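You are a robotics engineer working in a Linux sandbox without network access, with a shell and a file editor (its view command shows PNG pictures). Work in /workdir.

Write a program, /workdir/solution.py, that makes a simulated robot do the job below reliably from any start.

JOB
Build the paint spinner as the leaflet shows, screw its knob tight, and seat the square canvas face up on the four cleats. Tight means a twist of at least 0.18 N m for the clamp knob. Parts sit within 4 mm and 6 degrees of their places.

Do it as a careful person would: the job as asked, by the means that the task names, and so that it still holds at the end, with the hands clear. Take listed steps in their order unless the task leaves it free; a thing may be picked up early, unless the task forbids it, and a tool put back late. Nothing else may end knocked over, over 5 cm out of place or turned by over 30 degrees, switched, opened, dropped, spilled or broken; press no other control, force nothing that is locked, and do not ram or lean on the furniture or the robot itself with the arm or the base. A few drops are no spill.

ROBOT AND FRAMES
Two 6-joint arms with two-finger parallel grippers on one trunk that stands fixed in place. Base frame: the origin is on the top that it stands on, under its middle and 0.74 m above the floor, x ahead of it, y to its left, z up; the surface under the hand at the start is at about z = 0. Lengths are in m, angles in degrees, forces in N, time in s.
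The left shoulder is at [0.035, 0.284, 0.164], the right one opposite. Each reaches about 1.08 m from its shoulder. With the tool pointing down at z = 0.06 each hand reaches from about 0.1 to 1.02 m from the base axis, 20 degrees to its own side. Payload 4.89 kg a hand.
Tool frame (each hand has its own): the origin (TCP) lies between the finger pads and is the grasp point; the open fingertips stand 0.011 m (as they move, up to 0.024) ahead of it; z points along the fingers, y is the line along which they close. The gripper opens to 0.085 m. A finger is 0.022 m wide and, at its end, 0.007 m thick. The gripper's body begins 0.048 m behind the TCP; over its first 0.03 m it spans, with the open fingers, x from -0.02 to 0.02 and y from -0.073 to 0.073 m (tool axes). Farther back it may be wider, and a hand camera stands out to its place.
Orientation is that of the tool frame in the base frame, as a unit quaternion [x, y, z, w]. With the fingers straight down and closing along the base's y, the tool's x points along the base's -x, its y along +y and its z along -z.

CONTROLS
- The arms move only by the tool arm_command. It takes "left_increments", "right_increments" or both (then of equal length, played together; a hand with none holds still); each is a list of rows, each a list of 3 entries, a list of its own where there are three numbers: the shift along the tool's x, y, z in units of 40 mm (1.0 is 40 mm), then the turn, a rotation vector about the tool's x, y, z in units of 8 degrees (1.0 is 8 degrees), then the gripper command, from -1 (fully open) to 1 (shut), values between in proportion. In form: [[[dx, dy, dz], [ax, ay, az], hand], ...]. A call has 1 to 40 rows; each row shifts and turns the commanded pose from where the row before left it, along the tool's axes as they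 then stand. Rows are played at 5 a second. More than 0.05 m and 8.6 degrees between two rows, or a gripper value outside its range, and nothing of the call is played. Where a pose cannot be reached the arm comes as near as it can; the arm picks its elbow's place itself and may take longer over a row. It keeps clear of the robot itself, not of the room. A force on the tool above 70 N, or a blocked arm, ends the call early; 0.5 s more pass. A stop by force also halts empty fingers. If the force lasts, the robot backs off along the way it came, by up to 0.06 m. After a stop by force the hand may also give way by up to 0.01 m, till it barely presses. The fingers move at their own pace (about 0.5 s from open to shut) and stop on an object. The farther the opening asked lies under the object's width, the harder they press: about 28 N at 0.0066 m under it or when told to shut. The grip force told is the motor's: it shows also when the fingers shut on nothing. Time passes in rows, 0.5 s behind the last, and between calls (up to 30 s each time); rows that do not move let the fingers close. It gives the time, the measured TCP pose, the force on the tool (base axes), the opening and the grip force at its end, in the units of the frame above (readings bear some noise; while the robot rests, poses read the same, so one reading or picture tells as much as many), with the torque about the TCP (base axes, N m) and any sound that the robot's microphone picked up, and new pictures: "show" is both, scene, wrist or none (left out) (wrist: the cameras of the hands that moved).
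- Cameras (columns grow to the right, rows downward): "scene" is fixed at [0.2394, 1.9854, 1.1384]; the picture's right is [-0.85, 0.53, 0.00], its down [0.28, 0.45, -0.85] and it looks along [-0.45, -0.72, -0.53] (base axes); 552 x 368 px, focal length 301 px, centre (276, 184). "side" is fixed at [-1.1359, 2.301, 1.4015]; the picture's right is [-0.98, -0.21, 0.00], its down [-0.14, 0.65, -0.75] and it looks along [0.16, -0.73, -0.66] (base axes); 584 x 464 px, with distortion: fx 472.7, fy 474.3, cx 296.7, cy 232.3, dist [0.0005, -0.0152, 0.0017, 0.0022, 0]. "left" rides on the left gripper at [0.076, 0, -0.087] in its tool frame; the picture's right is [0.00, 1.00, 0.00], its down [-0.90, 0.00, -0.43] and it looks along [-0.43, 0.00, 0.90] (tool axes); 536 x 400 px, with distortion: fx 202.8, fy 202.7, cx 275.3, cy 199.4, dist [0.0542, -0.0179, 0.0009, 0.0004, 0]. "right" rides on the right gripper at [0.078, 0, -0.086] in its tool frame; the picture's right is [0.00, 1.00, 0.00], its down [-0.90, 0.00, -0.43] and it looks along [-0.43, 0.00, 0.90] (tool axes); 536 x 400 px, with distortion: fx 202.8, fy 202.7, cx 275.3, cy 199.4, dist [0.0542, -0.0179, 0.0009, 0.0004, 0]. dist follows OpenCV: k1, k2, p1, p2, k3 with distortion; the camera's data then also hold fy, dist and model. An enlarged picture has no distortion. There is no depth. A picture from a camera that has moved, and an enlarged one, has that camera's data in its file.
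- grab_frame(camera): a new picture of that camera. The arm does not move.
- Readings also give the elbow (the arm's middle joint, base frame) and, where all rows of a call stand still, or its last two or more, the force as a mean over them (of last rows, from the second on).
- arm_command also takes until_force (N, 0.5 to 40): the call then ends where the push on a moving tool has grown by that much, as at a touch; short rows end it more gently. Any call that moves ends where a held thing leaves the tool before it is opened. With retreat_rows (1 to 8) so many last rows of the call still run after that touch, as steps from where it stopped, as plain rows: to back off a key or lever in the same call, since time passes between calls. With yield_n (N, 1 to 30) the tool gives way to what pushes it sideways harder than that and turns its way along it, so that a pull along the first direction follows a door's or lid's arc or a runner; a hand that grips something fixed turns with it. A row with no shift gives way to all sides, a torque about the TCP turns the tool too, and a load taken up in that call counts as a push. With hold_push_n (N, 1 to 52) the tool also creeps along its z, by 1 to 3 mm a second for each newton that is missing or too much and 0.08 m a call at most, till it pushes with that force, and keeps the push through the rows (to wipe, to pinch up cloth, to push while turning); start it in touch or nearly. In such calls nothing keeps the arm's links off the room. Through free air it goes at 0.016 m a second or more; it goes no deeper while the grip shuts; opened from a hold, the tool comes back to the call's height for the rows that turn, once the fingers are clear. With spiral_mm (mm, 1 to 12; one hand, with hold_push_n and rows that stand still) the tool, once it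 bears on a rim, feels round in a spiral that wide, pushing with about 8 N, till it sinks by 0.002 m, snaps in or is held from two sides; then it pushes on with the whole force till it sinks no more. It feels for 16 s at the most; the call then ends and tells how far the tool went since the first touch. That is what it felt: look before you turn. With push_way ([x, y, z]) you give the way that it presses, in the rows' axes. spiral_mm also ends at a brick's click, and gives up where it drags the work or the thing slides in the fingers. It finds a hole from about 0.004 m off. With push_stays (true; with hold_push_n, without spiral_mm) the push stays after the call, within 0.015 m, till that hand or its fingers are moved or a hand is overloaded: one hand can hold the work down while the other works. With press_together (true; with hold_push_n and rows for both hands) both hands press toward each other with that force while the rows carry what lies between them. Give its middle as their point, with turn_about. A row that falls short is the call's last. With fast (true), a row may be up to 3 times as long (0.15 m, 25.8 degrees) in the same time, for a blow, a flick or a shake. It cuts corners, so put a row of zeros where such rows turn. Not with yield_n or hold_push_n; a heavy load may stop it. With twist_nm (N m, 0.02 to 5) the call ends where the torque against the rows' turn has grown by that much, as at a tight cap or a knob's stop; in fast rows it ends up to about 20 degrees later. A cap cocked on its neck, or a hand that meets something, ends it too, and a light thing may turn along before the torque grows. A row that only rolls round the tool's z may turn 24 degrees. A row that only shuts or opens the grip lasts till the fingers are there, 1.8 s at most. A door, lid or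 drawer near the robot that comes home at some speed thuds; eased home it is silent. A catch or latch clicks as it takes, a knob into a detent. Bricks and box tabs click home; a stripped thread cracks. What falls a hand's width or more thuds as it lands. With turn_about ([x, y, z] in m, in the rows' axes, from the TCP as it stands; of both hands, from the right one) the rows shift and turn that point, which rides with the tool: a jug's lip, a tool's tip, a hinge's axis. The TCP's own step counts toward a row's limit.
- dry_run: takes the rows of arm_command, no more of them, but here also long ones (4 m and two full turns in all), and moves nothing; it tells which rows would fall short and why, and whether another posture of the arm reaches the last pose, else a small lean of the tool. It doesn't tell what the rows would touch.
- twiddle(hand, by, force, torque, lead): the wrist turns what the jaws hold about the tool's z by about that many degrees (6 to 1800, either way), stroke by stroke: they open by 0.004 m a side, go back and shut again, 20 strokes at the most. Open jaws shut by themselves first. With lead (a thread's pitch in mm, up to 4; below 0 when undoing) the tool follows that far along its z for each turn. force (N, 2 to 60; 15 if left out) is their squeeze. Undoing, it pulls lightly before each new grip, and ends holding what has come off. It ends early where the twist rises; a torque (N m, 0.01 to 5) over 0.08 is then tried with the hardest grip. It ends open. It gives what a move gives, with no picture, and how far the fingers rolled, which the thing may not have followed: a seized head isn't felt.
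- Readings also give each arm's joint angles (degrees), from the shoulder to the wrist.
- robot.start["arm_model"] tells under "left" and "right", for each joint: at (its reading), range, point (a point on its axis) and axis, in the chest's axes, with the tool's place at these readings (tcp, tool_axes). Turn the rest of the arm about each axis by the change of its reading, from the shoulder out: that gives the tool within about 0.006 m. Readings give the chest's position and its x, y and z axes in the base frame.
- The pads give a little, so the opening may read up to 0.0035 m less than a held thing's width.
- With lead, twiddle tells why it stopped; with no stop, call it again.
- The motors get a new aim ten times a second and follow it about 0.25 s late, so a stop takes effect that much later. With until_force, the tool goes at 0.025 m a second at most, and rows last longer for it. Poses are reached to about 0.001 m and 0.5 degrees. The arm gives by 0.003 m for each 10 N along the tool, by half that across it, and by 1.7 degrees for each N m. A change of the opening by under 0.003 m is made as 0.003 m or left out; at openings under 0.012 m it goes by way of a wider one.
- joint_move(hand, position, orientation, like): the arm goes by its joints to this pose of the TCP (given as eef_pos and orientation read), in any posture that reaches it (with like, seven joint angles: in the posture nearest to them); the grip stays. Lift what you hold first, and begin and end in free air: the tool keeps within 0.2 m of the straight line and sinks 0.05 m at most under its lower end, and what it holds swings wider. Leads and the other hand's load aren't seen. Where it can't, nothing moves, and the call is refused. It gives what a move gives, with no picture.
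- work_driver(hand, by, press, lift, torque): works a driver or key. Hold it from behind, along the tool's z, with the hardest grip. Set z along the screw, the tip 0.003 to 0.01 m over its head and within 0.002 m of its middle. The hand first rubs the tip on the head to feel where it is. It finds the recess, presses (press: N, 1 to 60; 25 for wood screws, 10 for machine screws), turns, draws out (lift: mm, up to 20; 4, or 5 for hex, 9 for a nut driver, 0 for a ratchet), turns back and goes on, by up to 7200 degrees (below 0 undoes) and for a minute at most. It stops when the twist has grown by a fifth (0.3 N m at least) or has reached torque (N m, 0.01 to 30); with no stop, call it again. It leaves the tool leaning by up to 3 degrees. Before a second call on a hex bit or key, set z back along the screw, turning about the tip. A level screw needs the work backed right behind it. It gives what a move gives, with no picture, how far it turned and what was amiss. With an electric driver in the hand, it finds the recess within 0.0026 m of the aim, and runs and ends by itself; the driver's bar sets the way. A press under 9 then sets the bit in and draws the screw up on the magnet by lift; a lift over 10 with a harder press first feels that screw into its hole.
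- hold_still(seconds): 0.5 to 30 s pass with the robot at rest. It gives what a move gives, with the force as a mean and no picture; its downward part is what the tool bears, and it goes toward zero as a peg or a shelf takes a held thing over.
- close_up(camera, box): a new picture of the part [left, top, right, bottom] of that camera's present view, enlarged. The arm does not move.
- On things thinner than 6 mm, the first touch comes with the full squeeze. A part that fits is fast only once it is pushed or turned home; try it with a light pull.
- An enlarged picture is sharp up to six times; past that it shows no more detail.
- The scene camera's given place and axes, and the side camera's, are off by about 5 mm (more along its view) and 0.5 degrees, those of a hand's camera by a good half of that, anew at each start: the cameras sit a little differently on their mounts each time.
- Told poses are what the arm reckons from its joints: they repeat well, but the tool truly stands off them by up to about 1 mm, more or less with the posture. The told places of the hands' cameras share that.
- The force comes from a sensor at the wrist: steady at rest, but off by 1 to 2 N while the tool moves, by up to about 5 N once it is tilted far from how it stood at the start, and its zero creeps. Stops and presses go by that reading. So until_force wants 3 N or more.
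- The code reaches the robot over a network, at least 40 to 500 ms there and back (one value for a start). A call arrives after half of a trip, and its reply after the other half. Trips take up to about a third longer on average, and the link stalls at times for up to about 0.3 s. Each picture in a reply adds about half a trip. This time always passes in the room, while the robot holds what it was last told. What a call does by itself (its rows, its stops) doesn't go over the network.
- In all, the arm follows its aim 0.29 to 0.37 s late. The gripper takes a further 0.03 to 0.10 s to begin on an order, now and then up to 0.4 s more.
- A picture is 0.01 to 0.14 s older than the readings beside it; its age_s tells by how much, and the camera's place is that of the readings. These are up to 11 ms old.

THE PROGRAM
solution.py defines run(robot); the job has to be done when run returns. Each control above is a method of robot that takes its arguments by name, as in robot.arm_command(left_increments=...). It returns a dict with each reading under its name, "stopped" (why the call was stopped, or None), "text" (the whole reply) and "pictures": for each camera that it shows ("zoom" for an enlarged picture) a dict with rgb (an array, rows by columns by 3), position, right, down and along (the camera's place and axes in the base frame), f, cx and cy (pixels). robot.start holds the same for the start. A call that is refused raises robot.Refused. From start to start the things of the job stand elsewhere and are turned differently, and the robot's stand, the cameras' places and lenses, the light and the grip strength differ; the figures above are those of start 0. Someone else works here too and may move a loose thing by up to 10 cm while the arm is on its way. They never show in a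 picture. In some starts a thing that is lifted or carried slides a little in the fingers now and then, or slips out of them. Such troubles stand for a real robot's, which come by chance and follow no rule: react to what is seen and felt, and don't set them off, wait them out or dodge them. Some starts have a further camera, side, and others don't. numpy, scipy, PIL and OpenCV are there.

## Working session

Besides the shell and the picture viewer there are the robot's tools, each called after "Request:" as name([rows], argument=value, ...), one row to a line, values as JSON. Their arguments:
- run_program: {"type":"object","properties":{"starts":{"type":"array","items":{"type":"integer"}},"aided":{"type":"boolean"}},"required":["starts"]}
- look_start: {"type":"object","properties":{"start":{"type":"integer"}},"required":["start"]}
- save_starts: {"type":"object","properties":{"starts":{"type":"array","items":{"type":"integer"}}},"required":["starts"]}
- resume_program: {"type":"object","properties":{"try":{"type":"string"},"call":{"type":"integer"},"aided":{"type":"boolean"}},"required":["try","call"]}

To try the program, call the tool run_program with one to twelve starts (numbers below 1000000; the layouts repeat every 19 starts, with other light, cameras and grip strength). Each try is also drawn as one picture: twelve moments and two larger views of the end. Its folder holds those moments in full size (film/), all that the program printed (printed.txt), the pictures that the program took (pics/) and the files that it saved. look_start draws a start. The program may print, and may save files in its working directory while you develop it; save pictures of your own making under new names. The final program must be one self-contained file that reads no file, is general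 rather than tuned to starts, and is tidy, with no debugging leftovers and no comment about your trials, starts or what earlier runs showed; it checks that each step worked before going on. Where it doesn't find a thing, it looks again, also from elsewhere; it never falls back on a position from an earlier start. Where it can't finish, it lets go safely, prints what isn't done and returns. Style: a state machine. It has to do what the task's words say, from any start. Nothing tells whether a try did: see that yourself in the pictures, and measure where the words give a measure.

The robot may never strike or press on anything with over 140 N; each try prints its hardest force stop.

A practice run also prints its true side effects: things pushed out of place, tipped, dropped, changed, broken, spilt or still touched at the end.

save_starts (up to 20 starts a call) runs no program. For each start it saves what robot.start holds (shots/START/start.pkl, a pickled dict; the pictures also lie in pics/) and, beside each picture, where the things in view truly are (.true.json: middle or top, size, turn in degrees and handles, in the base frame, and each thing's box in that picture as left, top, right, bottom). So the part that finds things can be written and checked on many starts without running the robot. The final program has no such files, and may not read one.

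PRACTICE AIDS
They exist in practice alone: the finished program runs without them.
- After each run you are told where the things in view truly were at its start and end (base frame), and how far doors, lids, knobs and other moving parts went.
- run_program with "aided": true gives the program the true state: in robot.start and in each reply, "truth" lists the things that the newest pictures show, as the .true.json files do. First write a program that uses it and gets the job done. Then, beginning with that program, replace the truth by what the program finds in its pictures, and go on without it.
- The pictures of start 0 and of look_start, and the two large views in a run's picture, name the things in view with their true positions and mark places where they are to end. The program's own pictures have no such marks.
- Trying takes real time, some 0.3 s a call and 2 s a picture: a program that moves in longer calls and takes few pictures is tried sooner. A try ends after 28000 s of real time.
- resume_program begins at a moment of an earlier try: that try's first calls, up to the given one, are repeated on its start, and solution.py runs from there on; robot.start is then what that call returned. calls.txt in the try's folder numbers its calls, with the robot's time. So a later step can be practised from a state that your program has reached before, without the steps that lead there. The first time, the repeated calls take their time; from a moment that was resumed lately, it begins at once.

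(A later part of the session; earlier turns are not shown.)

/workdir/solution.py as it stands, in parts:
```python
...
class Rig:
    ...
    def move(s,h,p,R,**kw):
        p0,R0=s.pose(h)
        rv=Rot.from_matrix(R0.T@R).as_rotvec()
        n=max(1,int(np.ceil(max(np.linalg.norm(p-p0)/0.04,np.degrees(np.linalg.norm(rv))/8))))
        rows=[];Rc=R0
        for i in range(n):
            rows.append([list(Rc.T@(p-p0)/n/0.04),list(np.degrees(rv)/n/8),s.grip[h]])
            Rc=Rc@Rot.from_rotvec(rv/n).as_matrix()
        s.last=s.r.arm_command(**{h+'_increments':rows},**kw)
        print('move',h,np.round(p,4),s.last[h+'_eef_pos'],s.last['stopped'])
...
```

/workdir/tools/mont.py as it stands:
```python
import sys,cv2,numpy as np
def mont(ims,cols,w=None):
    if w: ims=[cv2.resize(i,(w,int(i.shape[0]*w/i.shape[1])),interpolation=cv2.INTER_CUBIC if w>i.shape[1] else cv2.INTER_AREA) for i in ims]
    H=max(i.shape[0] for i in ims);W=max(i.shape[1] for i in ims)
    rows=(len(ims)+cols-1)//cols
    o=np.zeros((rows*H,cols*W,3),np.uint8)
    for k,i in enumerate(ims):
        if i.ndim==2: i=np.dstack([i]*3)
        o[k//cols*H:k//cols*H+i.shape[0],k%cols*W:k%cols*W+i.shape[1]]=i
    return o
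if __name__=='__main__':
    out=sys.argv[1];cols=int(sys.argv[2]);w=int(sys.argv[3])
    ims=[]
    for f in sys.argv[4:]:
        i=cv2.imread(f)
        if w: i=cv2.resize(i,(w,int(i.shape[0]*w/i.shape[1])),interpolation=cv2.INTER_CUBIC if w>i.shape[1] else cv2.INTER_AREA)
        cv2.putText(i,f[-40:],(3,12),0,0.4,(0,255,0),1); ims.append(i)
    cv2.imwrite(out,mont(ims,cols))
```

```bash
cd /workdir; ls runs/004_start1 runs/004_start1/*/; cut -c1-600 runs/004_start1/printed.txt | head -50; cat runs/004_start1/calls.txt | cut -c1-200
```

```text
runs/004_start1:
calls.txt
film
film.png
pics
printed.txt
solution.py

runs/004_start1/film/:
00_0s.png
01_4s.png
02_4s.png
03_10s.png
04_10s.png
05_13s.png
06_13s.png
07_16s.png
08_16s.png
09_18s.png
10_18s.png
11_19s.png

runs/004_start1/pics/:
000_left.json
000_left.png
000_right.json
000_right.png
000_scene.json
000_scene.png
000_side.json
000_side.png
002_left.json
002_left.png
002_scene.json
002_scene.png
003_zoom.json
003_zoom.png
004_zoom.json
004_zoom.png
005_zoom.json
005_zoom.png
006_zoom.json
006_zoom.png
007_zoom.json
007_zoom.png
008_zoom.json
008_zoom.png
009_zoom.json
009_zoom.png
010_zoom.json
010_zoom.png
011_zoom.json
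011_zoom.png
013_zoom.json
013_zoom.png
014_left.json
014_left.png
014_scene.json
014_scene.png
015_left.json
015_left.png
015_scene.json
015_scene.png
016_right.json
016_right.png
016_scene.json
016_scene.png
/workdir/runs/004_start1 ['.link', 'solution.py', 'printed.txt', 'pics'] ['Refused', 'start']
[{'name': 'spinner foot', 'centre': [0.379, -0.049, 0.037], 'size': [0.136, 0.136, 0.056], 'yaw': 92.0, 'tilt': 0, 'foot_top_z': [0.009, 0.065]}, {'name': 'thrust bearing', 'centre': [0.308, -0.15, 0.014], 'size': [0.032, 0.032, 0.01], 'yaw': 74.0, 'tilt': 0, 'foot_top_z': [0.009, 0.019]}, {'name': 'spinner hub', 'centre': [0.207, -0.002, 0.039], 'size': [0.058, 0.058, 0.059], 'yaw': -85.0, 'tilt': 0, 'foot_top_z': [0.009, 0.068]}, {'name': 'lower arm', 'centre': [0.344, 0.205, 0.015], 'size': [0.244, 0.022, 0.012], 'yaw': 91.0, 'tilt': 0, 'foot_top_z': [0.009, 0.021]}, {'name': 'upper arm', '
move right [ 0.45 -0.5   0.35] [0.4497, -0.5002, 0.3497] None
move left [ 0.44  -0.065  0.28 ] [0.4395, -0.0658, 0.2803] None
time_s: 4.2
left_eef_pos: [0.4395, -0.0658, 0.2803]
left_orientation: [0.001, 0.966, -0.002, 0.26]
left_contact_force: [-0.5, 0.1, 0.1]
left_ft_torque: [0.02, -0.04, -0.03]
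left_width: 0.0851
left_grasp_force: 0.1
left_joint angles: [47.9, 9.5, 0.0, 99.9, 130.8, 111.7, 43.7]
left_elbow: [0.1021, 0.364, 0.5829]
right_eef_pos: [0.4496, -0.5003, 0.3494]
right_orientation: [0.0, 1.0, 0.0, 0.0]
right_contact_force: [0.2, -0.1, 0.2]
right_ft_torque: [0.02, 0.03, -0.01]
right_width: 0.0851
right_grasp_force: 0.1
right_joint angles: [-31.3, -16.0, 0.0, 103.2, 87.2, 90.0, -31.3]
right_elbow: [-0.036, -0.3531, 0.5731]
left joints allow a turn about the tool's z of: [210.0, -130.0]
chest position: [0.0001, 0.0002, 0.1641]
chest axes: [[1.0, 0.0, 0.0], [0.0, 1.0, 0.0], [0.0, 0.0, 1.0]]
head pan, tilt: [-0.3, 65.6]
dict_keys(['stopped', 'text', 'time_s', 'left_eef_pos', 'left_orientation', 'left_contact_force', 'left_ft_torque', 'left_width', 'left_grasp_force', 'left_joint angles', 'left_elbow', 'right_eef_pos', 'right_orientation', 'right_contact_force', 'right_ft_torque', 'right_width', 'right_grasp_force', 'right_joint angles', 'right_elbow', "left joints allow a turn about the tool's z of", 'chest position', 'chest axes', 'head pan, tilt', 'truth', 'pictures'])
{'position': array([ 0.3306, -0.0651,  0.318 ]), 'right': array([ 0.0033,  1.    , -0.0037]), 'down': array([0.5675, 0.0012, 0.8234]), 'along': array([ 0.8234, -0.0049, -0.5675]), 'f': 292.3, 'cx': 268.5, 'cy': 197.2, 'age_s': 0.098} (396, 536, 3) 1.44 times; it has an f, cx and cy of its own dict_keys(['stopped', 'text', '1.44 times; it has an f, cx and cy of its own', 'truth', 'pictures'])
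move left [ 0.38  -0.065  0.28 ] [0.3804, -0.0646, 0.2797] None
[{'name': 'spinner foot', 'centre': [0.379, -0.049, 0.037], 'size': [0.136, 0.136, 0.056], 'yaw': 92.0, 'tilt': 0, 'foot_top_z': [0.009, 0.065]}, {'name': 'thrust bearing', 'centre': [0.308, -0.15, 0.014], 'size': [0.032, 0.032, 0.01], 'yaw': 74.0, 'tilt': 0, 'foot_top_z': [0.009, 0.019]}, {'name': 'spinner hub', 'centre': [0.207, -0.002, 0.039], 'size': [0.058, 0.058, 0.059], 'yaw': -85.0, 'tilt': 0, 'foot_top_z': [0.009, 0.068]}, {'name': 'lower arm', 'centre': [0.344, 0.205, 0.015], 'size': [0.244, 0.022, 0.012], 'yaw': 91.0, 'tilt': 0, 'foot_top_z': [0.009, 0.021]}, {'name': 'upper arm', '
move left [0.38 0.25 0.28] [0.3797, 0.2498, 0.2804] None
move right [ 0.38 -0.3   0.28] [0.3801, -0.2997, 0.2803] None
time_s: 18.2
left_eef_pos: [0.38, 0.2494, 0.2804]
left_orientation: [-0.001, 0.976, 0.002, -0.218]
left_contact_force: [0.6, 0.3, 0.6]
left_ft_torque: [-0.05, -0.03, 0.0]
left_width: 0.0851
left_grasp_force: 0.0
left_joint angles: [5.0, -5.9, 0.0, 102.5, 71.5, 88.1, 4.7]
left_elbow: [0.0159, 0.417, 0.5871]
right_eef_pos: [0.3801, -0.2997, 0.2803]
right_orientation: [-0.002, 0.977, -0.003, -0.215]
right_contact_force: [1.6, 1.7, -1.0]
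right_ft_torque: [-0.2, 0.27, 0.11]
right_width: 0.0851
right_grasp_force: 0.0
right_joint angles: [-1.7, -8.4, 0.0, 104.7, 71.4, 91.1, -1.7]
right_elbow: [-0.0021, -0.4111, 0.5839]
right joints allow a turn about the tool's z of: [170.0, -170.0]
chest position: [0.0001, 0.0002, 0.1641]
1 2.0 s arm_command
2 4.2 s arm_command
3 4.9 s close_up
4 5.5 s close_up
5 6.1 s close_up
6 6.7 s close_up
7 7.2 s close_up
8 7.8 s close_up
9 8.4 s close_up
10 8.9 s close_up
11 9.5 s close_up
12 10.1 s close_up
13 12.7 s arm_command
14 15.6 s arm_command
15 18.2 s arm_command
```

View /workdir/runs/004_start1/film.png

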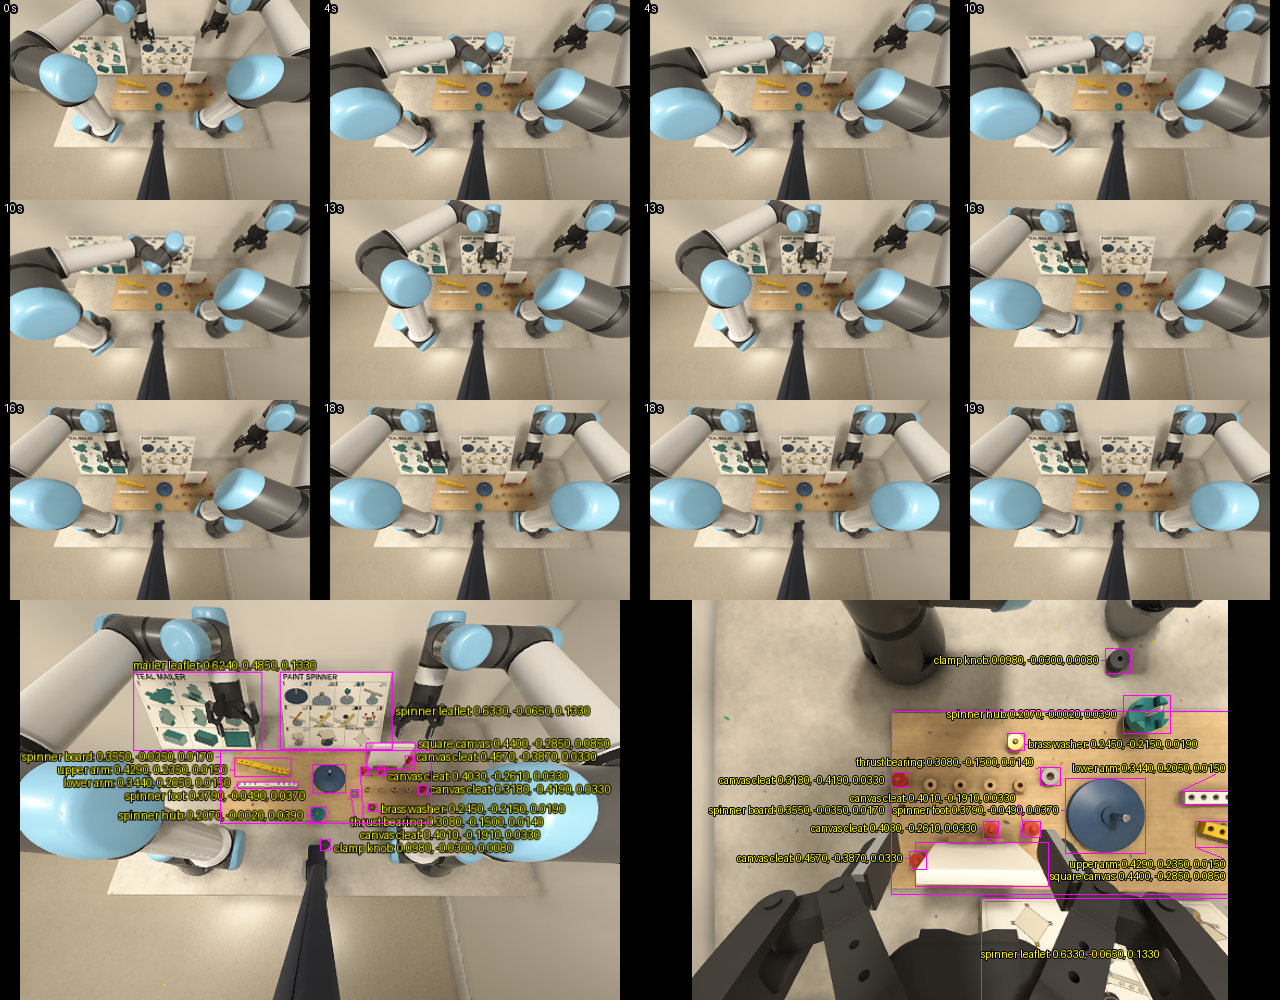

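```bash
cd /workdir; python3 -c "
import cv2,sys
sys.path.insert(0,'tools')
from mont import mont
p='runs/004_start1/pics/'
ims=[cv2.imread(p+f'{i:03d}_zoom.png')[::-1,::-1] for i in (13,9,6,11,8,5,10,7,4)]
cv2.imwrite('pics/leaf.png',mont(ims,3,640))
cv2.imwrite('pics/leaf0.png',mont([cv2.imread(p+'002_left.png')[::-1,::-1],cv2.imread(p+'003_zoom.png')[::-1,::-1]],2,800))
"
```

```text
(no output)
```

View /workdir/pics/leaf.png

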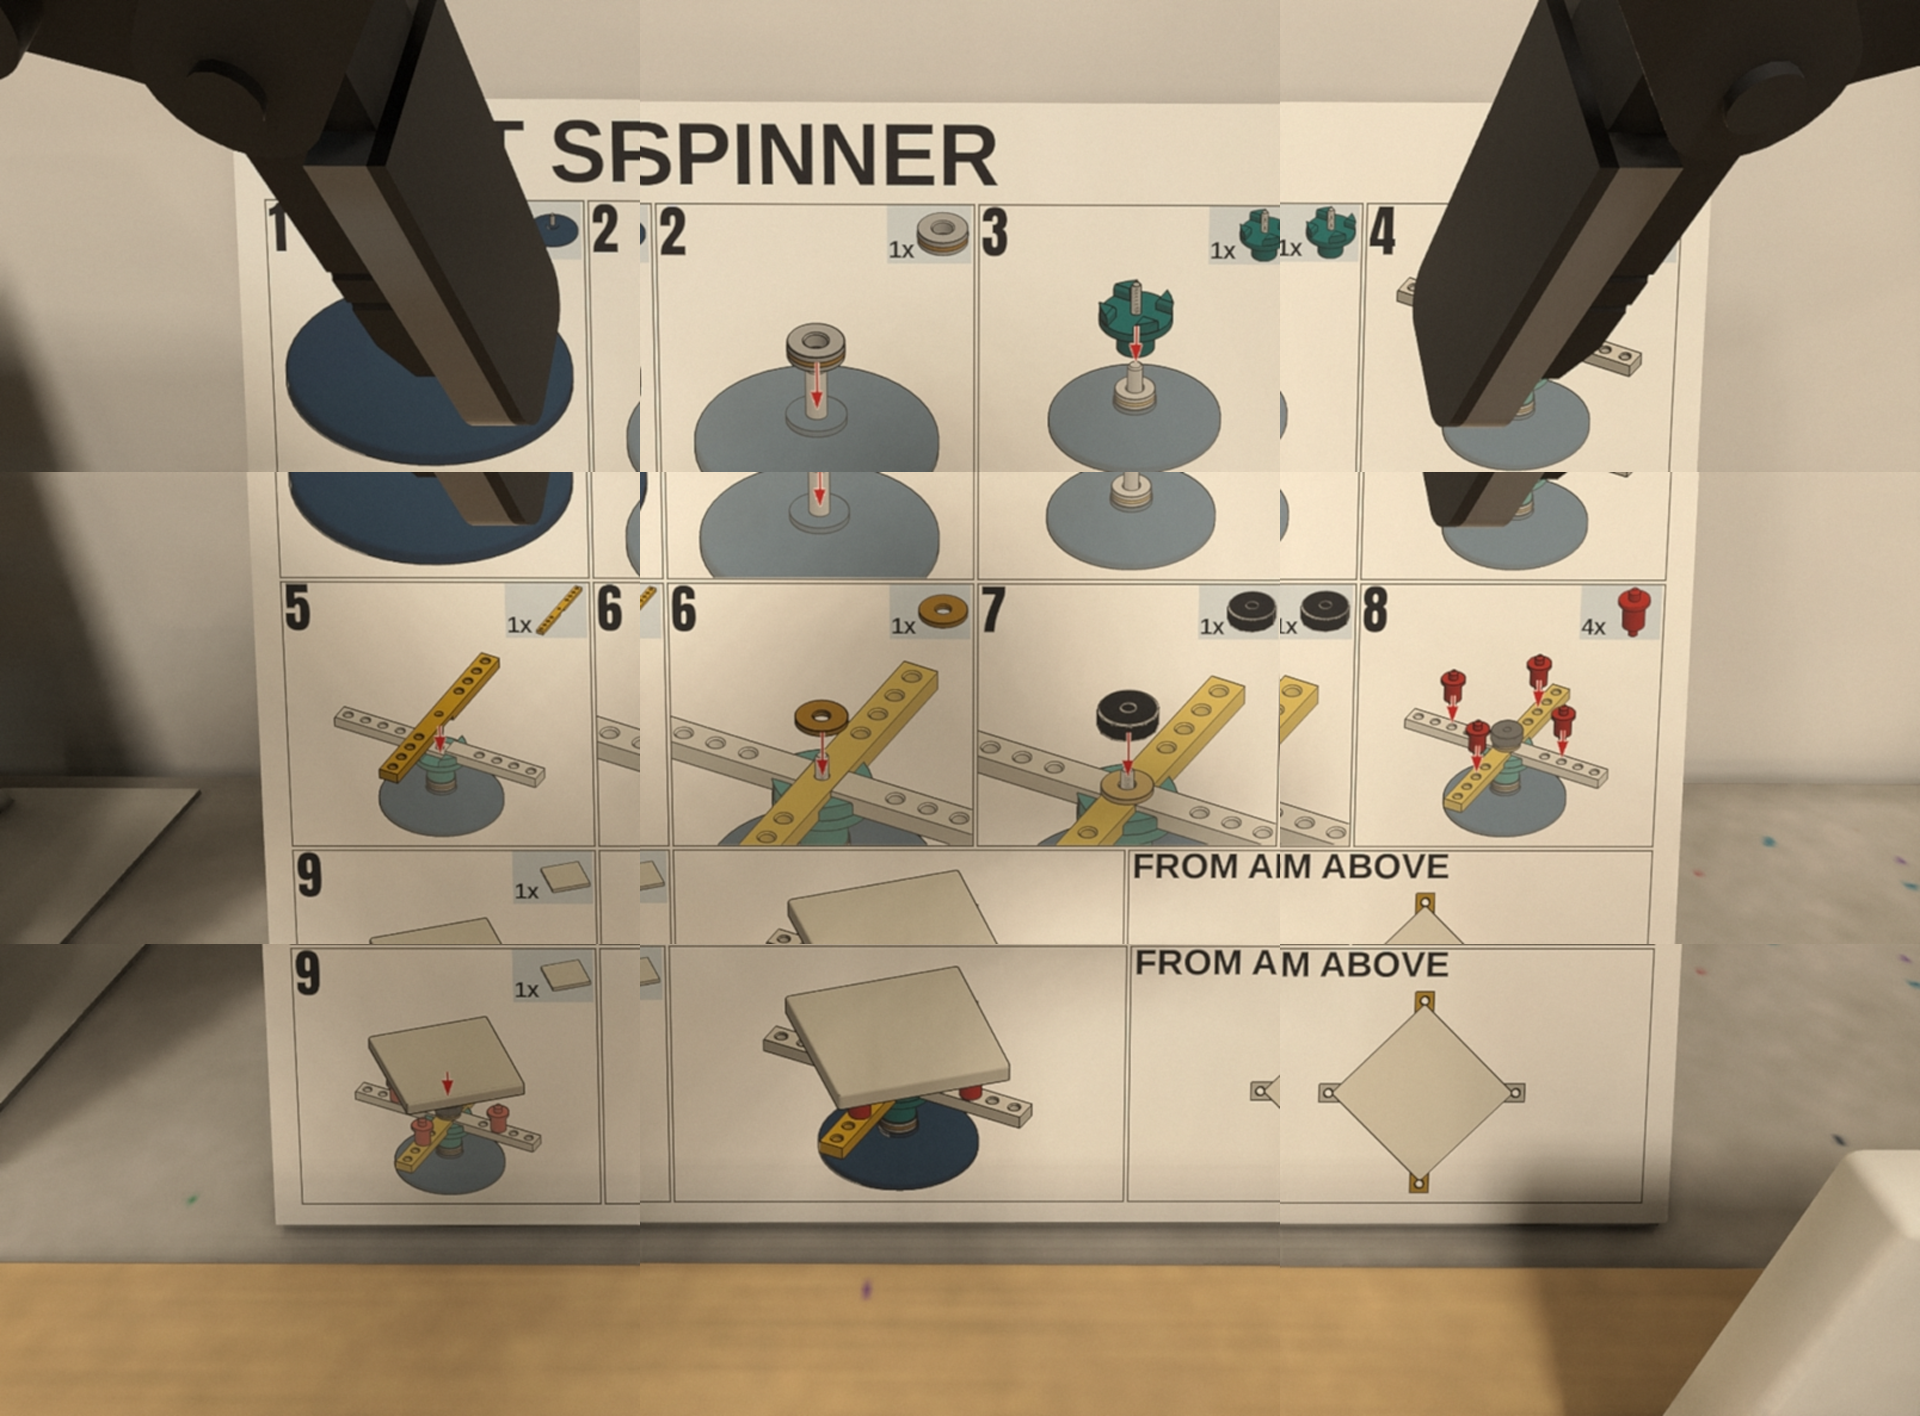

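```bash
cd /workdir; mkdir -p dev; cat > dev/base0.py <<'E'
import numpy as np, cv2, pickle, os, sys, time
from scipy.spatial.transform import Rotation as Rot
np.set_printoptions(precision=4,suppress=True,linewidth=160)
A=np.array
def unit(v): v=A(v,float); return v/np.linalg.norm(v)
class Rig:
    def __init__(s, robot):
        s.r=robot; s.last=robot.start; s.grip={h:(-1 if robot.start[h+'_grasp_force']<3 else 1) for h in('left','right')}; s.truth=robot.start.get('truth',[]); s.mount={}; s.K={}; s.shots={}
        for h in ('left','right'):
            s.mount[h]=(A([0.077,0,-0.087]),A([[0,1,0],[-0.9024,0,-0.431],[-0.431,0,0.9024]]).T)
    def pose(s,h):
        return np.array(s.last[h+'_eef_pos']), Rot.from_quat(s.last[h+'_orientation']).as_matrix()
    def thing(s,n,i=0): return [t for t in s.truth if t['name']==n][i]
    def rep(s,h,tag=''):
        l=s.last
        print(tag,h,'t',l['time_s'],l[h+'_eef_pos'],l[h+'_orientation'],'F',l[h+'_contact_force'],'T',l[h+'_ft_torque'],'w',l[h+'_width'],l[h+'_grasp_force'],l['stopped'],[x for x in l['text'].split('\n') if not x.startswith(('left_','right_','chest','time_s','head','left joints','right joints'))])
    def move(s,h,p,R=None,step=0.04,tag='move',**kw):
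        p=A(p,float)
        p0,R0=s.pose(h)
        if R is None: R=R0
        rv=Rot.from_matrix(R0.T@R).as_rotvec()
        n=max(1,int(np.ceil(max(np.linalg.norm(p-p0)/step,np.degrees(np.linalg.norm(rv))/8))))
        n=min(n,40)
        rows=[];Rc=R0
        for i in range(n):
            rows.append([list(Rc.T@(p-p0)/n/0.04),list(np.degrees(rv)/n/8),s.grip[h]])
            Rc=Rc@Rot.from_rotvec(rv/n).as_matrix()
        s.last=s.r.arm_command(**{h+'_increments':rows},**kw)
        s.rep(h,tag+str(p))
    def still(s,h,n,tag='still',**kw):
        s.last=s.r.arm_command(**{h+'_increments':[[[0,0,0],[0,0,0],s.grip[h]]]*n},**kw); s.rep(h,tag)
    def jaw(s,h,w,n=1):
        s.grip[h]=float(np.clip(1-2*w/0.085,-1,1)); s.still(h,n,'jaw')
    def campose(s,h):
        p,R=s.pose(h); return p+R@s.mount[h][0], R@s.mount[h][1]
    def zoom(s,h,pt,size,name):
        c,C=s.campose(h); q=C.T@(A(pt)-c); x=q[:2]/q[2]; r2=x@x; x=x*(1+0.0542*r2-0.0179*r2*r2)
        u,v=275.3+202.8*x[0],199.4+202.8*x[1]
        hh=max(33.3,202.8*size/2/q[2]); ww=hh*1.34
        box=[int(max(0,u-ww)),int(max(0,v-hh)),int(min(536,u+ww)),int(min(400,v+hh))]
        r=s.r.close_up(camera=h,box=box); z=r['pictures']['zoom']; z['tool']=s.pose(h); z['hand']=h; z['truth']=r.get('truth'); z['tools']={k:s.pose(k) for k in ('left','right')}
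        s.shots[name]=z; cv2.imwrite(name+'.png',z['rgb'][...,::-1]); pickle.dump(s.shots,open('shots.pkl','wb'))
        return z
    def view(s,h,pt,az,el,d):
        # camera looks along azimuth az, el below the horizon; fingers at the bottom of the picture
        a,e=np.radians([az,el]); al=A([np.cos(a)*np.cos(e),np.sin(a)*np.cos(e),-np.sin(e)]); ri=A([np.sin(a),-np.cos(a),0]); 
        C=np.stack([ri,np.cross(al,ri),al],1); R=C@s.mount[h][1].T
        return A(pt)-al*d-R@s.mount[h][0],R
def toolR(yaw,pitch=0):
    R=np.array([[-1,0,0],[0,1,0],[0,0,-1.]])
    return Rot.from_euler('z',yaw,degrees=True).as_matrix()@Rot.from_euler('y',-pitch,degrees=True).as_matrix()@R
E
cat dev/base0.py > solution.py; cat >> solution.py <<'E'
def run(robot):
    g=Rig(robot)
    g.move('left',[0.45,0.4,0.35],toolR(0))
    g.move('right',[0.35,-0.25,0.35],toolR(0))
    h='right'
    for n,i,sz in (('spinner foot',0,0.15),('thrust bearing',0,0.05),('brass washer',0,0.05),('spinner hub',0,0.09),('clamp knob',0,0.05),('canvas cleat',1,0.07)):
        t=A(g.thing(n,i)['centre']); nm=n.split()[1]
        p,R=g.view(h,t,180,90,0.22); 
        g.move(h,[*g.pose(h)[0][:2],0.25]); g.move(h,[*p[:2],0.25],R)
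        if nm=='cleat': p[2]+=0.05
        g.move(h,p,R); g.zoom(h,t,sz,nm+'_top')
    g.move(h,[*g.pose(h)[0][:2],0.3]); g.move(h,[0.45,-0.5,0.35],toolR(0))
    h='left'
    for n in ('lower arm','upper arm'):
        t=A(g.thing(n)['centre']); nm=n.split()[0]
        p,R=g.view(h,t,180,90,0.2); g.move(h,[*p[:2],0.25],R);g.move(h,p,R); g.zoom(h,t,0.2,nm+'_top');g.zoom(h,t,0.05,nm+'_mid')
    g.move(h,[0.3,0.15,0.25],toolR(0))
    g.move(h,[0.3,0.12,0.2],toolR(90,-30))
    g.move(h,[0.3,0.08,0.06],toolR(90,-75))
    for n,i,sz in (('spinner foot',0,0.12),('thrust bearing',0,0.05),('brass washer',0,0.05),('spinner hub',0,0.09),('clamp knob',0,0.05),('canvas cleat',0,0.07),('square canvas',0,0.2)):
        t=A(g.thing(n,i)['centre']); nm=n.split()[1]
        g.zoom(h,t,sz,nm+'_side')
    g.zoom(h,A(g.thing('spinner foot')['centre'])+[0,0,0.01],0.05,'spindle')
    robot.grab_frame(camera='left')
    g.move(h,[0.3,0.12,0.2],toolR(90,-30))
E
```

```text
(no output)
```

Request:
run_program(starts=[1], aided=true)

```text
start 1: the program ran to its end; ended at 70 s after 49 calls; force stops 0; side effects: none; picture: runs/005_start1/film.png
truly, at the start (base frame, m): spinner foot middle [0.379, -0.049, 0.037], turned 92.0 degrees; thrust bearing middle [0.308, -0.15, 0.014], turned 74.0 degrees; spinner hub middle [0.207, -0.002, 0.039], turned -85.0 degrees; lower arm middle [0.344, 0.205, 0.015], turned 91.0 degrees; upper arm middle [0.429, 0.235, 0.015], turned -105.0 degrees; brass washer middle [0.245, -0.215, 0.019], turned -90.0 degrees; canvas cleat middle [0.401, -0.191, 0.033], turned 167.0 degrees; canvas cleat middle [0.318, -0.419, 0.033], turned -146.0 degrees; canvas cleat middle [0.457, -0.387, 0.033], turned 89.0 degrees; canvas cleat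 middle [0.403, -0.261, 0.033], turned 82.0 degrees; square canvas middle [0.44, -0.285, 0.085], turned -90.0 degrees; clamp knob middle [0.098, -0.03, 0.008], turned -107.0 degrees; spinner leaflet middle [0.633, -0.065, 0.133], turned -90.0 degrees; spinner board middle [0.355, -0.035, 0.017], turned -90.0 degrees
truly, at the end (base frame, m): spinner foot middle [0.379, -0.049, 0.037], turned 92.0 degrees; thrust bearing middle [0.308, -0.15, 0.014], turned 74.0 degrees; spinner hub middle [0.249, -0.04, 0.039], turned -85.0 degrees; lower arm middle [0.344, 0.205, 0.015], turned 91.0 degrees; upper arm middle [0.429, 0.235, 0.015], turned -105.0 degrees; brass washer middle [0.245, -0.215, 0.019], turned -90.0 degrees; canvas cleat middle [0.401, -0.191, 0.033], turned 167.0 degrees; canvas cleat middle [0.318, -0.419, 0.033], turned -146.0 degrees; canvas cleat middle [0.457, -0.387, 0.033], turned 89.0 degrees; canvas cleat middle [0.403, -0.261, 0.033], turned 82.0 degrees; square canvas middle [0.44, -0.285, 0.085], turned -90.0 degrees; clamp knob middle [0.098, -0.03, 0.008], turned -107.0 degrees; spinner board middle [0.355, -0.035, 0.017], turned -90.0 degrees; spinner leaflet middle [0.633, -0.065, 0.133], turned -90.0 degrees
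3, 0.15] w 0.0851 0.0 None []
move[ 0.13 -0.03  0.25] right t 31.9 [0.1295, -0.0301, 0.2492] [0.002, 0.975, 0.001, -0.221] F [2.0, 1.7, -1.1] T [-0.22, 0.35, 0.11] w 0.0851 0.1 None []
move[ 0.13   -0.03    0.1163] right t 33.7 [0.1304, -0.0291, 0.1168] [0.002, 0.975, 0.0, -0.222] F [1.8, 2.0, -0.9] T [-0.26, 0.29, 0.14] w 0.0851 0.0 None []
move[ 0.1304 -0.0291  0.25  ] right t 36.1 [0.1301, -0.0296, 0.2506] [0.0, 0.975, 0.0, -0.221] F [1.8, 2.0, -1.5] T [-0.26, 0.34, 0.13] w 0.0851 0.0 None []
move[ 0.35  -0.419  0.25 ] right t 39.5 [0.3512, -0.419, 0.25] [-0.001, 0.975, 0.0, -0.223] F [1.5, 2.3, -1.3] T [-0.31, 0.29, 0.16] w 0.0851 0.1 None []
move[ 0.35   -0.419   0.1913] right t 40.9 [0.3507, -0.419, 0.1913] [-0.001, 0.976, -0.002, -0.22] F [2.1, 1.6, -0.6] T [-0.21, 0.31, 0.11] w 0.0851 0.1 None []
move[ 0.3507 -0.419   0.3   ] right t 43.1 [0.3495, -0.419, 0.3001] [-0.001, 0.976, -0.002, -0.216] F [1.7, 1.7, -1.5] T [-0.21, 0.33, 0.12] w 0.0851 0.0 None []
move[ 0.45 -0.5   0.35] right t 45.1 [0.4507, -0.5006, 0.3492] [0.003, 1.0, 0.002, -0.003] F [0.0, 0.3, -0.3] T [-0.05, -0.01, 0.0] w 0.0851 0.0 None []
move[0.376 0.205 0.25 ] left t 47.3 [0.3753, 0.2043, 0.2496] [0.002, 0.976, 0.002, -0.22] F [0.3, 0.1, 0.4] T [-0.04, -0.02, 0.01] w 0.0851 0.1 None []
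move[0.376  0.205  0.1033] left t 49.1 [0.3762, 0.2048, 0.1034] [-0.002, 0.975, -0.001, -0.222] F [0.3, 0.1, 0.8] T [-0.04, -0.06, 0.01] w 0.0851 0.2 None []
move[0.461 0.235 0.25 ] left t 52.3 [0.4607, 0.236, 0.2505] [-0.003, 0.975, -0.001, -0.221] F [0.4, -0.2, 0.8] T [-0.02, -0.05, -0.01] w 0.0851 0.1 None []
move[0.461  0.235  0.1033] left t 54.1 [0.4609, 0.2348, 0.1031] [0.002, 0.975, 0.0, -0.222] F [0.8, -0.3, 0.6] T [0.01, 0.01, -0.02] w 0.0851 0.0 None []
move[0.3  0.15 0.25] left t 57.6 [0.3002, 0.1508, 0.2493] [0.001, 1.0, -0.003, 0.001] F [0.3, -0.1, -0.1] T [0.04, 0.02, 0.01] w 0.0851 0.2 None []
move[0.3  0.12 0.2 ] left t 61.0 [0.2994, 0.1199, 0.1999] [-0.684, 0.684, -0.179, -0.181] F [-0.5, -0.9, -0.3] T [0.09, -0.1, 0.04] w 0.0851 0.1 None []
move[0.3  0.08 0.06] left t 63.0 [0.3009, 0.093, 0.1071] [-0.611, 0.613, -0.354, -0.354] F [-0.2, 0.4, -1.1] T [-0.2, -0.09, 0.03] w 0.0851 0.0 None ["left hand out of reach, approached as far as the arm can: row 5 (row 5: the arm would meet the robot's body; short by 0.024 m and 8.0 degrees)"]
move[0.3  0.12 0.2 ] left t 70.1 [0.2997, 0.1204, 0.2002] [0.684, -0.682, 0.185, 0.182] F [-0.4, -0.6, -0.5] T [0.03, -0.08, 0.03] w 0.0851 0.0 None []
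```

```bash
cd /workdir; r=runs/005_start1; ls $r; python3 tools/mont.py pics/m1.png 4 0 $r/*_top.png $r/*_mid.png;  python3 tools/mont.py pics/m2.png 3 0 $r/*_side.png $r/spindle.png $(ls $r/pics/*left.png | tail -1)
```

```text
bearing_side.png
bearing_top.png
calls.txt
canvas_side.png
cleat_side.png
cleat_top.png
film
film.png
foot_side.png
foot_top.png
hub_side.png
hub_top.png
knob_side.png
knob_top.png
lower_mid.png
lower_top.png
pics
printed.txt
shots.pkl
solution.py
spindle.png
upper_mid.png
upper_top.png
washer_side.png
washer_top.png
```

View /workdir/pics/m1.png

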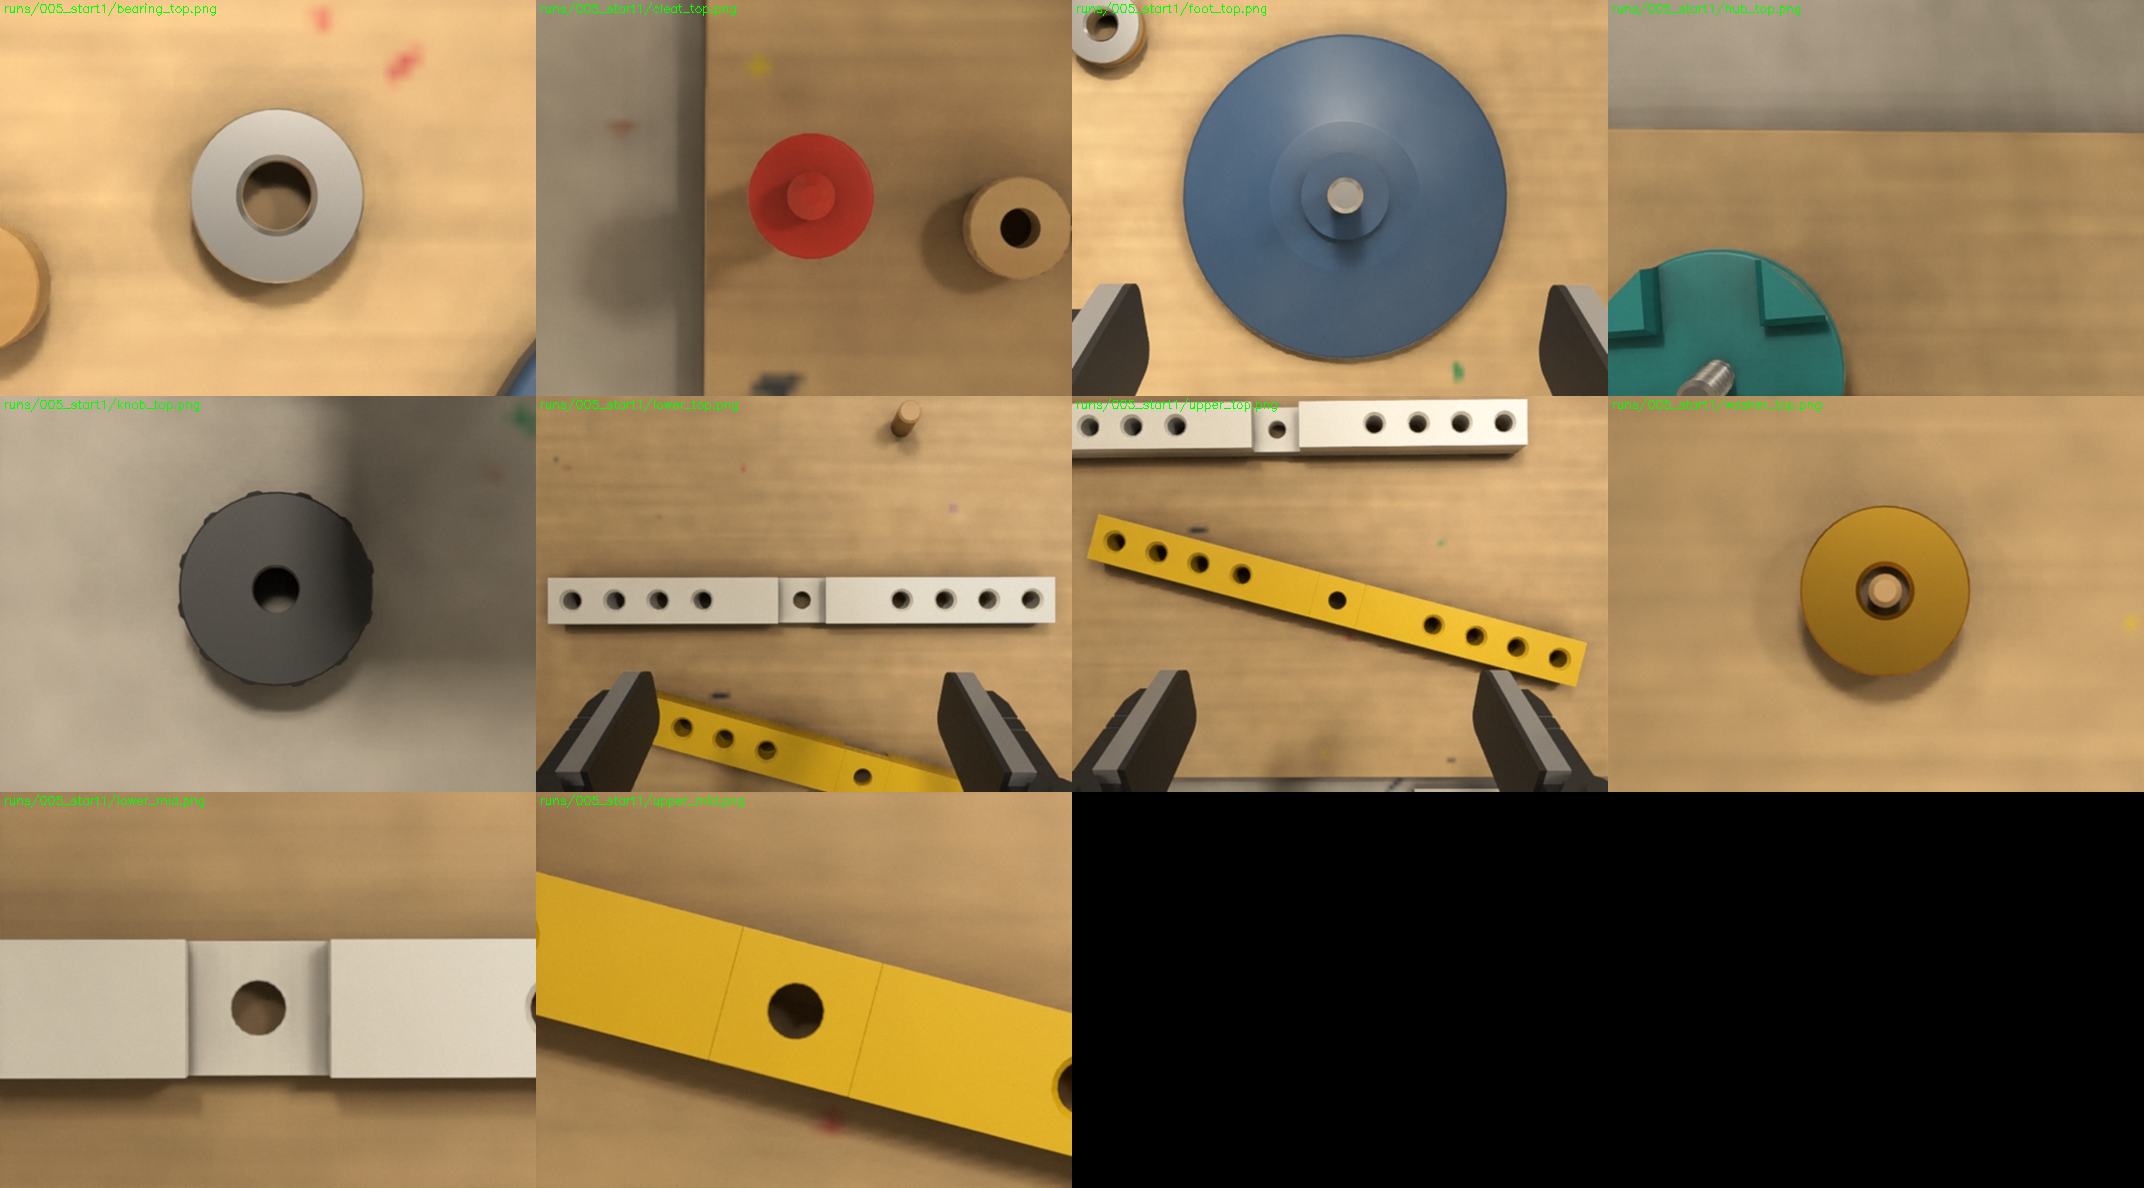

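View /workdir/pics/m2.png

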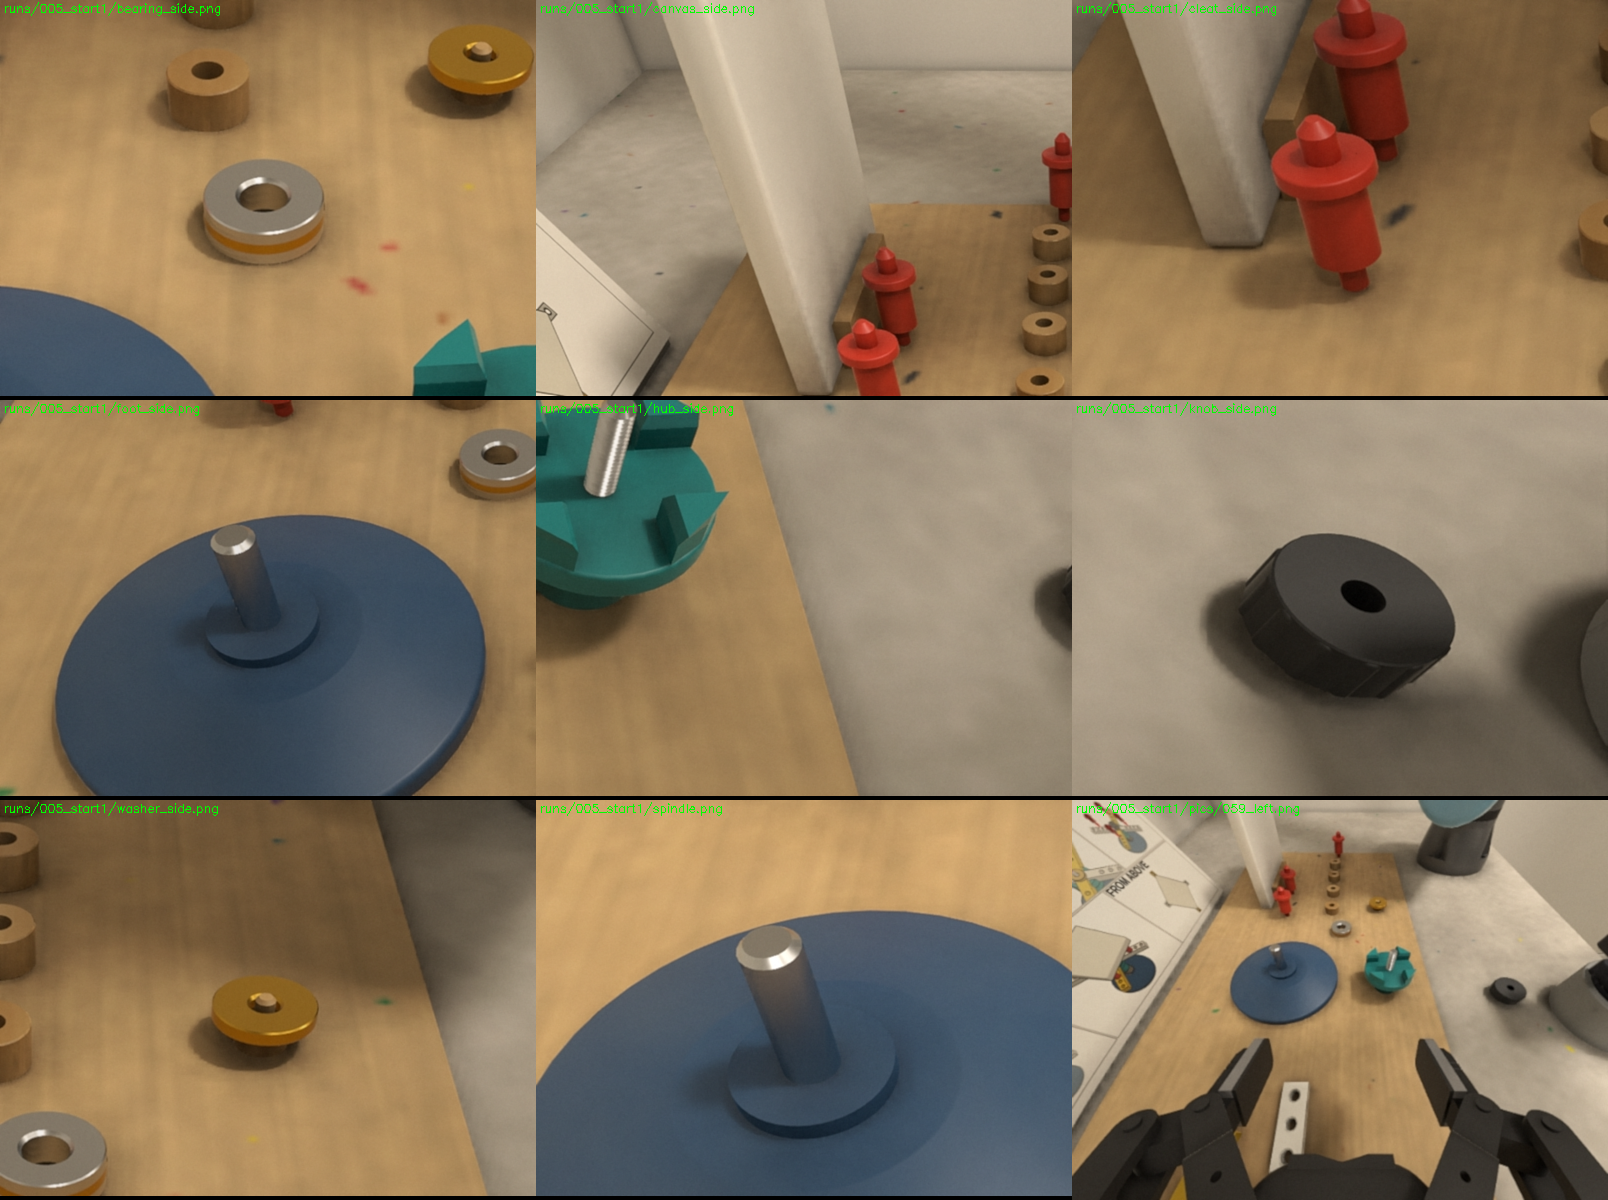

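```bash
cd /workdir; cat dev/base0.py > solution.py; cat >> solution.py <<'E'
def run(robot):
    g=Rig(robot)
    g.move('right',[0.35,-0.25,0.35],toolR(0))
    g.move('left',[0.45,0.2,0.35],toolR(90))
    g.move('left',[0.42,0.08,0.32],toolR(90,-90))
    h='right'
    c,C=g.campose('left')
    for n,i,sz,z,w0 in (('spinner hub',0,0.08,0.075,0.03),('canvas cleat',1,0.06,0.074,0.03),('clamp knob',0,0.05,0.034,0.05),('thrust bearing',0,0.05,0.036,0.05)):
        t=A(g.thing(n,i)['centre']); nm=n.split()[1]
        g.move(h,[*t[:2],0.25],toolR(0)); g.jaw(h,w0)
        g.move(h,[*t[:2],0.12],toolR(0),show='both')
        t=min([A(x['centre']) for x in g.last['truth'] if x['name']==n],key=lambda q:np.linalg.norm(q-t))
        g.move(h,[*t[:2],0.10],toolR(0))
        g.move(h,[*t[:2],z],toolR(0),step=0.01)
        g.zoom(h,t,0.08,nm+'_pre')
        g.jaw(h,0)
        g.move(h,[*t[:2],0.3],toolR(0))
        g.zoom(h,g.pose(h)[0]-[0,0,z-t[2]],0.08,nm+'_held')
        q=c+[0,-0.2,0]
        g.move(h,q+[0,0,z-t[2]],toolR(90))
        g.zoom('left',q,sz,nm+'_prof')
        R=toolR(90,60)
        g.move(h,q-R[:,2]*(z-t[2]),R)
        g.zoom('left',q,sz,nm+'_under')
        g.move(h,q+[0,0,z-t[2]],toolR(90))
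        g.move(h,[*t[:2],0.3],toolR(0))
        g.move(h,[*t[:2],z+0.01],toolR(0))
        g.move(h,[*t[:2],z-0.005],toolR(0),step=0.001,until_force=3)
        g.jaw(h,w0)
        g.move(h,[*t[:2],0.25],toolR(0))
    for w in (0.085,0.06,0.045,0.03,0.015,0):
        g.move(h,[0.22,-0.15,0.045],toolR(0)); g.jaw(h,w)
        g.move(h,[0.22,-0.15,0.015],toolR(0),step=0.001,until_force=3)
        g.still(h,3);g.still(h,3)
    g.move(h,[0.22,-0.15,0.25],toolR(0))
    t=A(g.thing('square canvas')['centre'])
    g.move(h,[*t[:2],0.25],toolR(90));g.jaw(h,0.05)
    g.move(h,[*t[:2],0.16],toolR(90));g.jaw(h,0.0)
    g.move(h,[*t[:2],0.3],toolR(90),step=0.02)
    q=c+[0,-0.25,0]
    g.move(h,q+[0,0,0.075],toolR(90)); g.zoom('left',q,0.18,'canvas_edge')
    g.move(h,q+[0,0,0.075],toolR(0)); g.zoom('left',q,0.18,'canvas_a')
    g.move(h,q+[0,0,0.075],toolR(90))
    g.move(h,q+[0,0,0.075],toolR(140)); g.zoom('left',q,0.18,'canvas_c')
    g.move(h,q+[0,0,0.075],toolR(180)); g.zoom('left',q,0.18,'canvas_b')
    g.zoom('left',[*t[:2],0.02],0.18,'canvas_rack')
E
```

```text
(no output)
```

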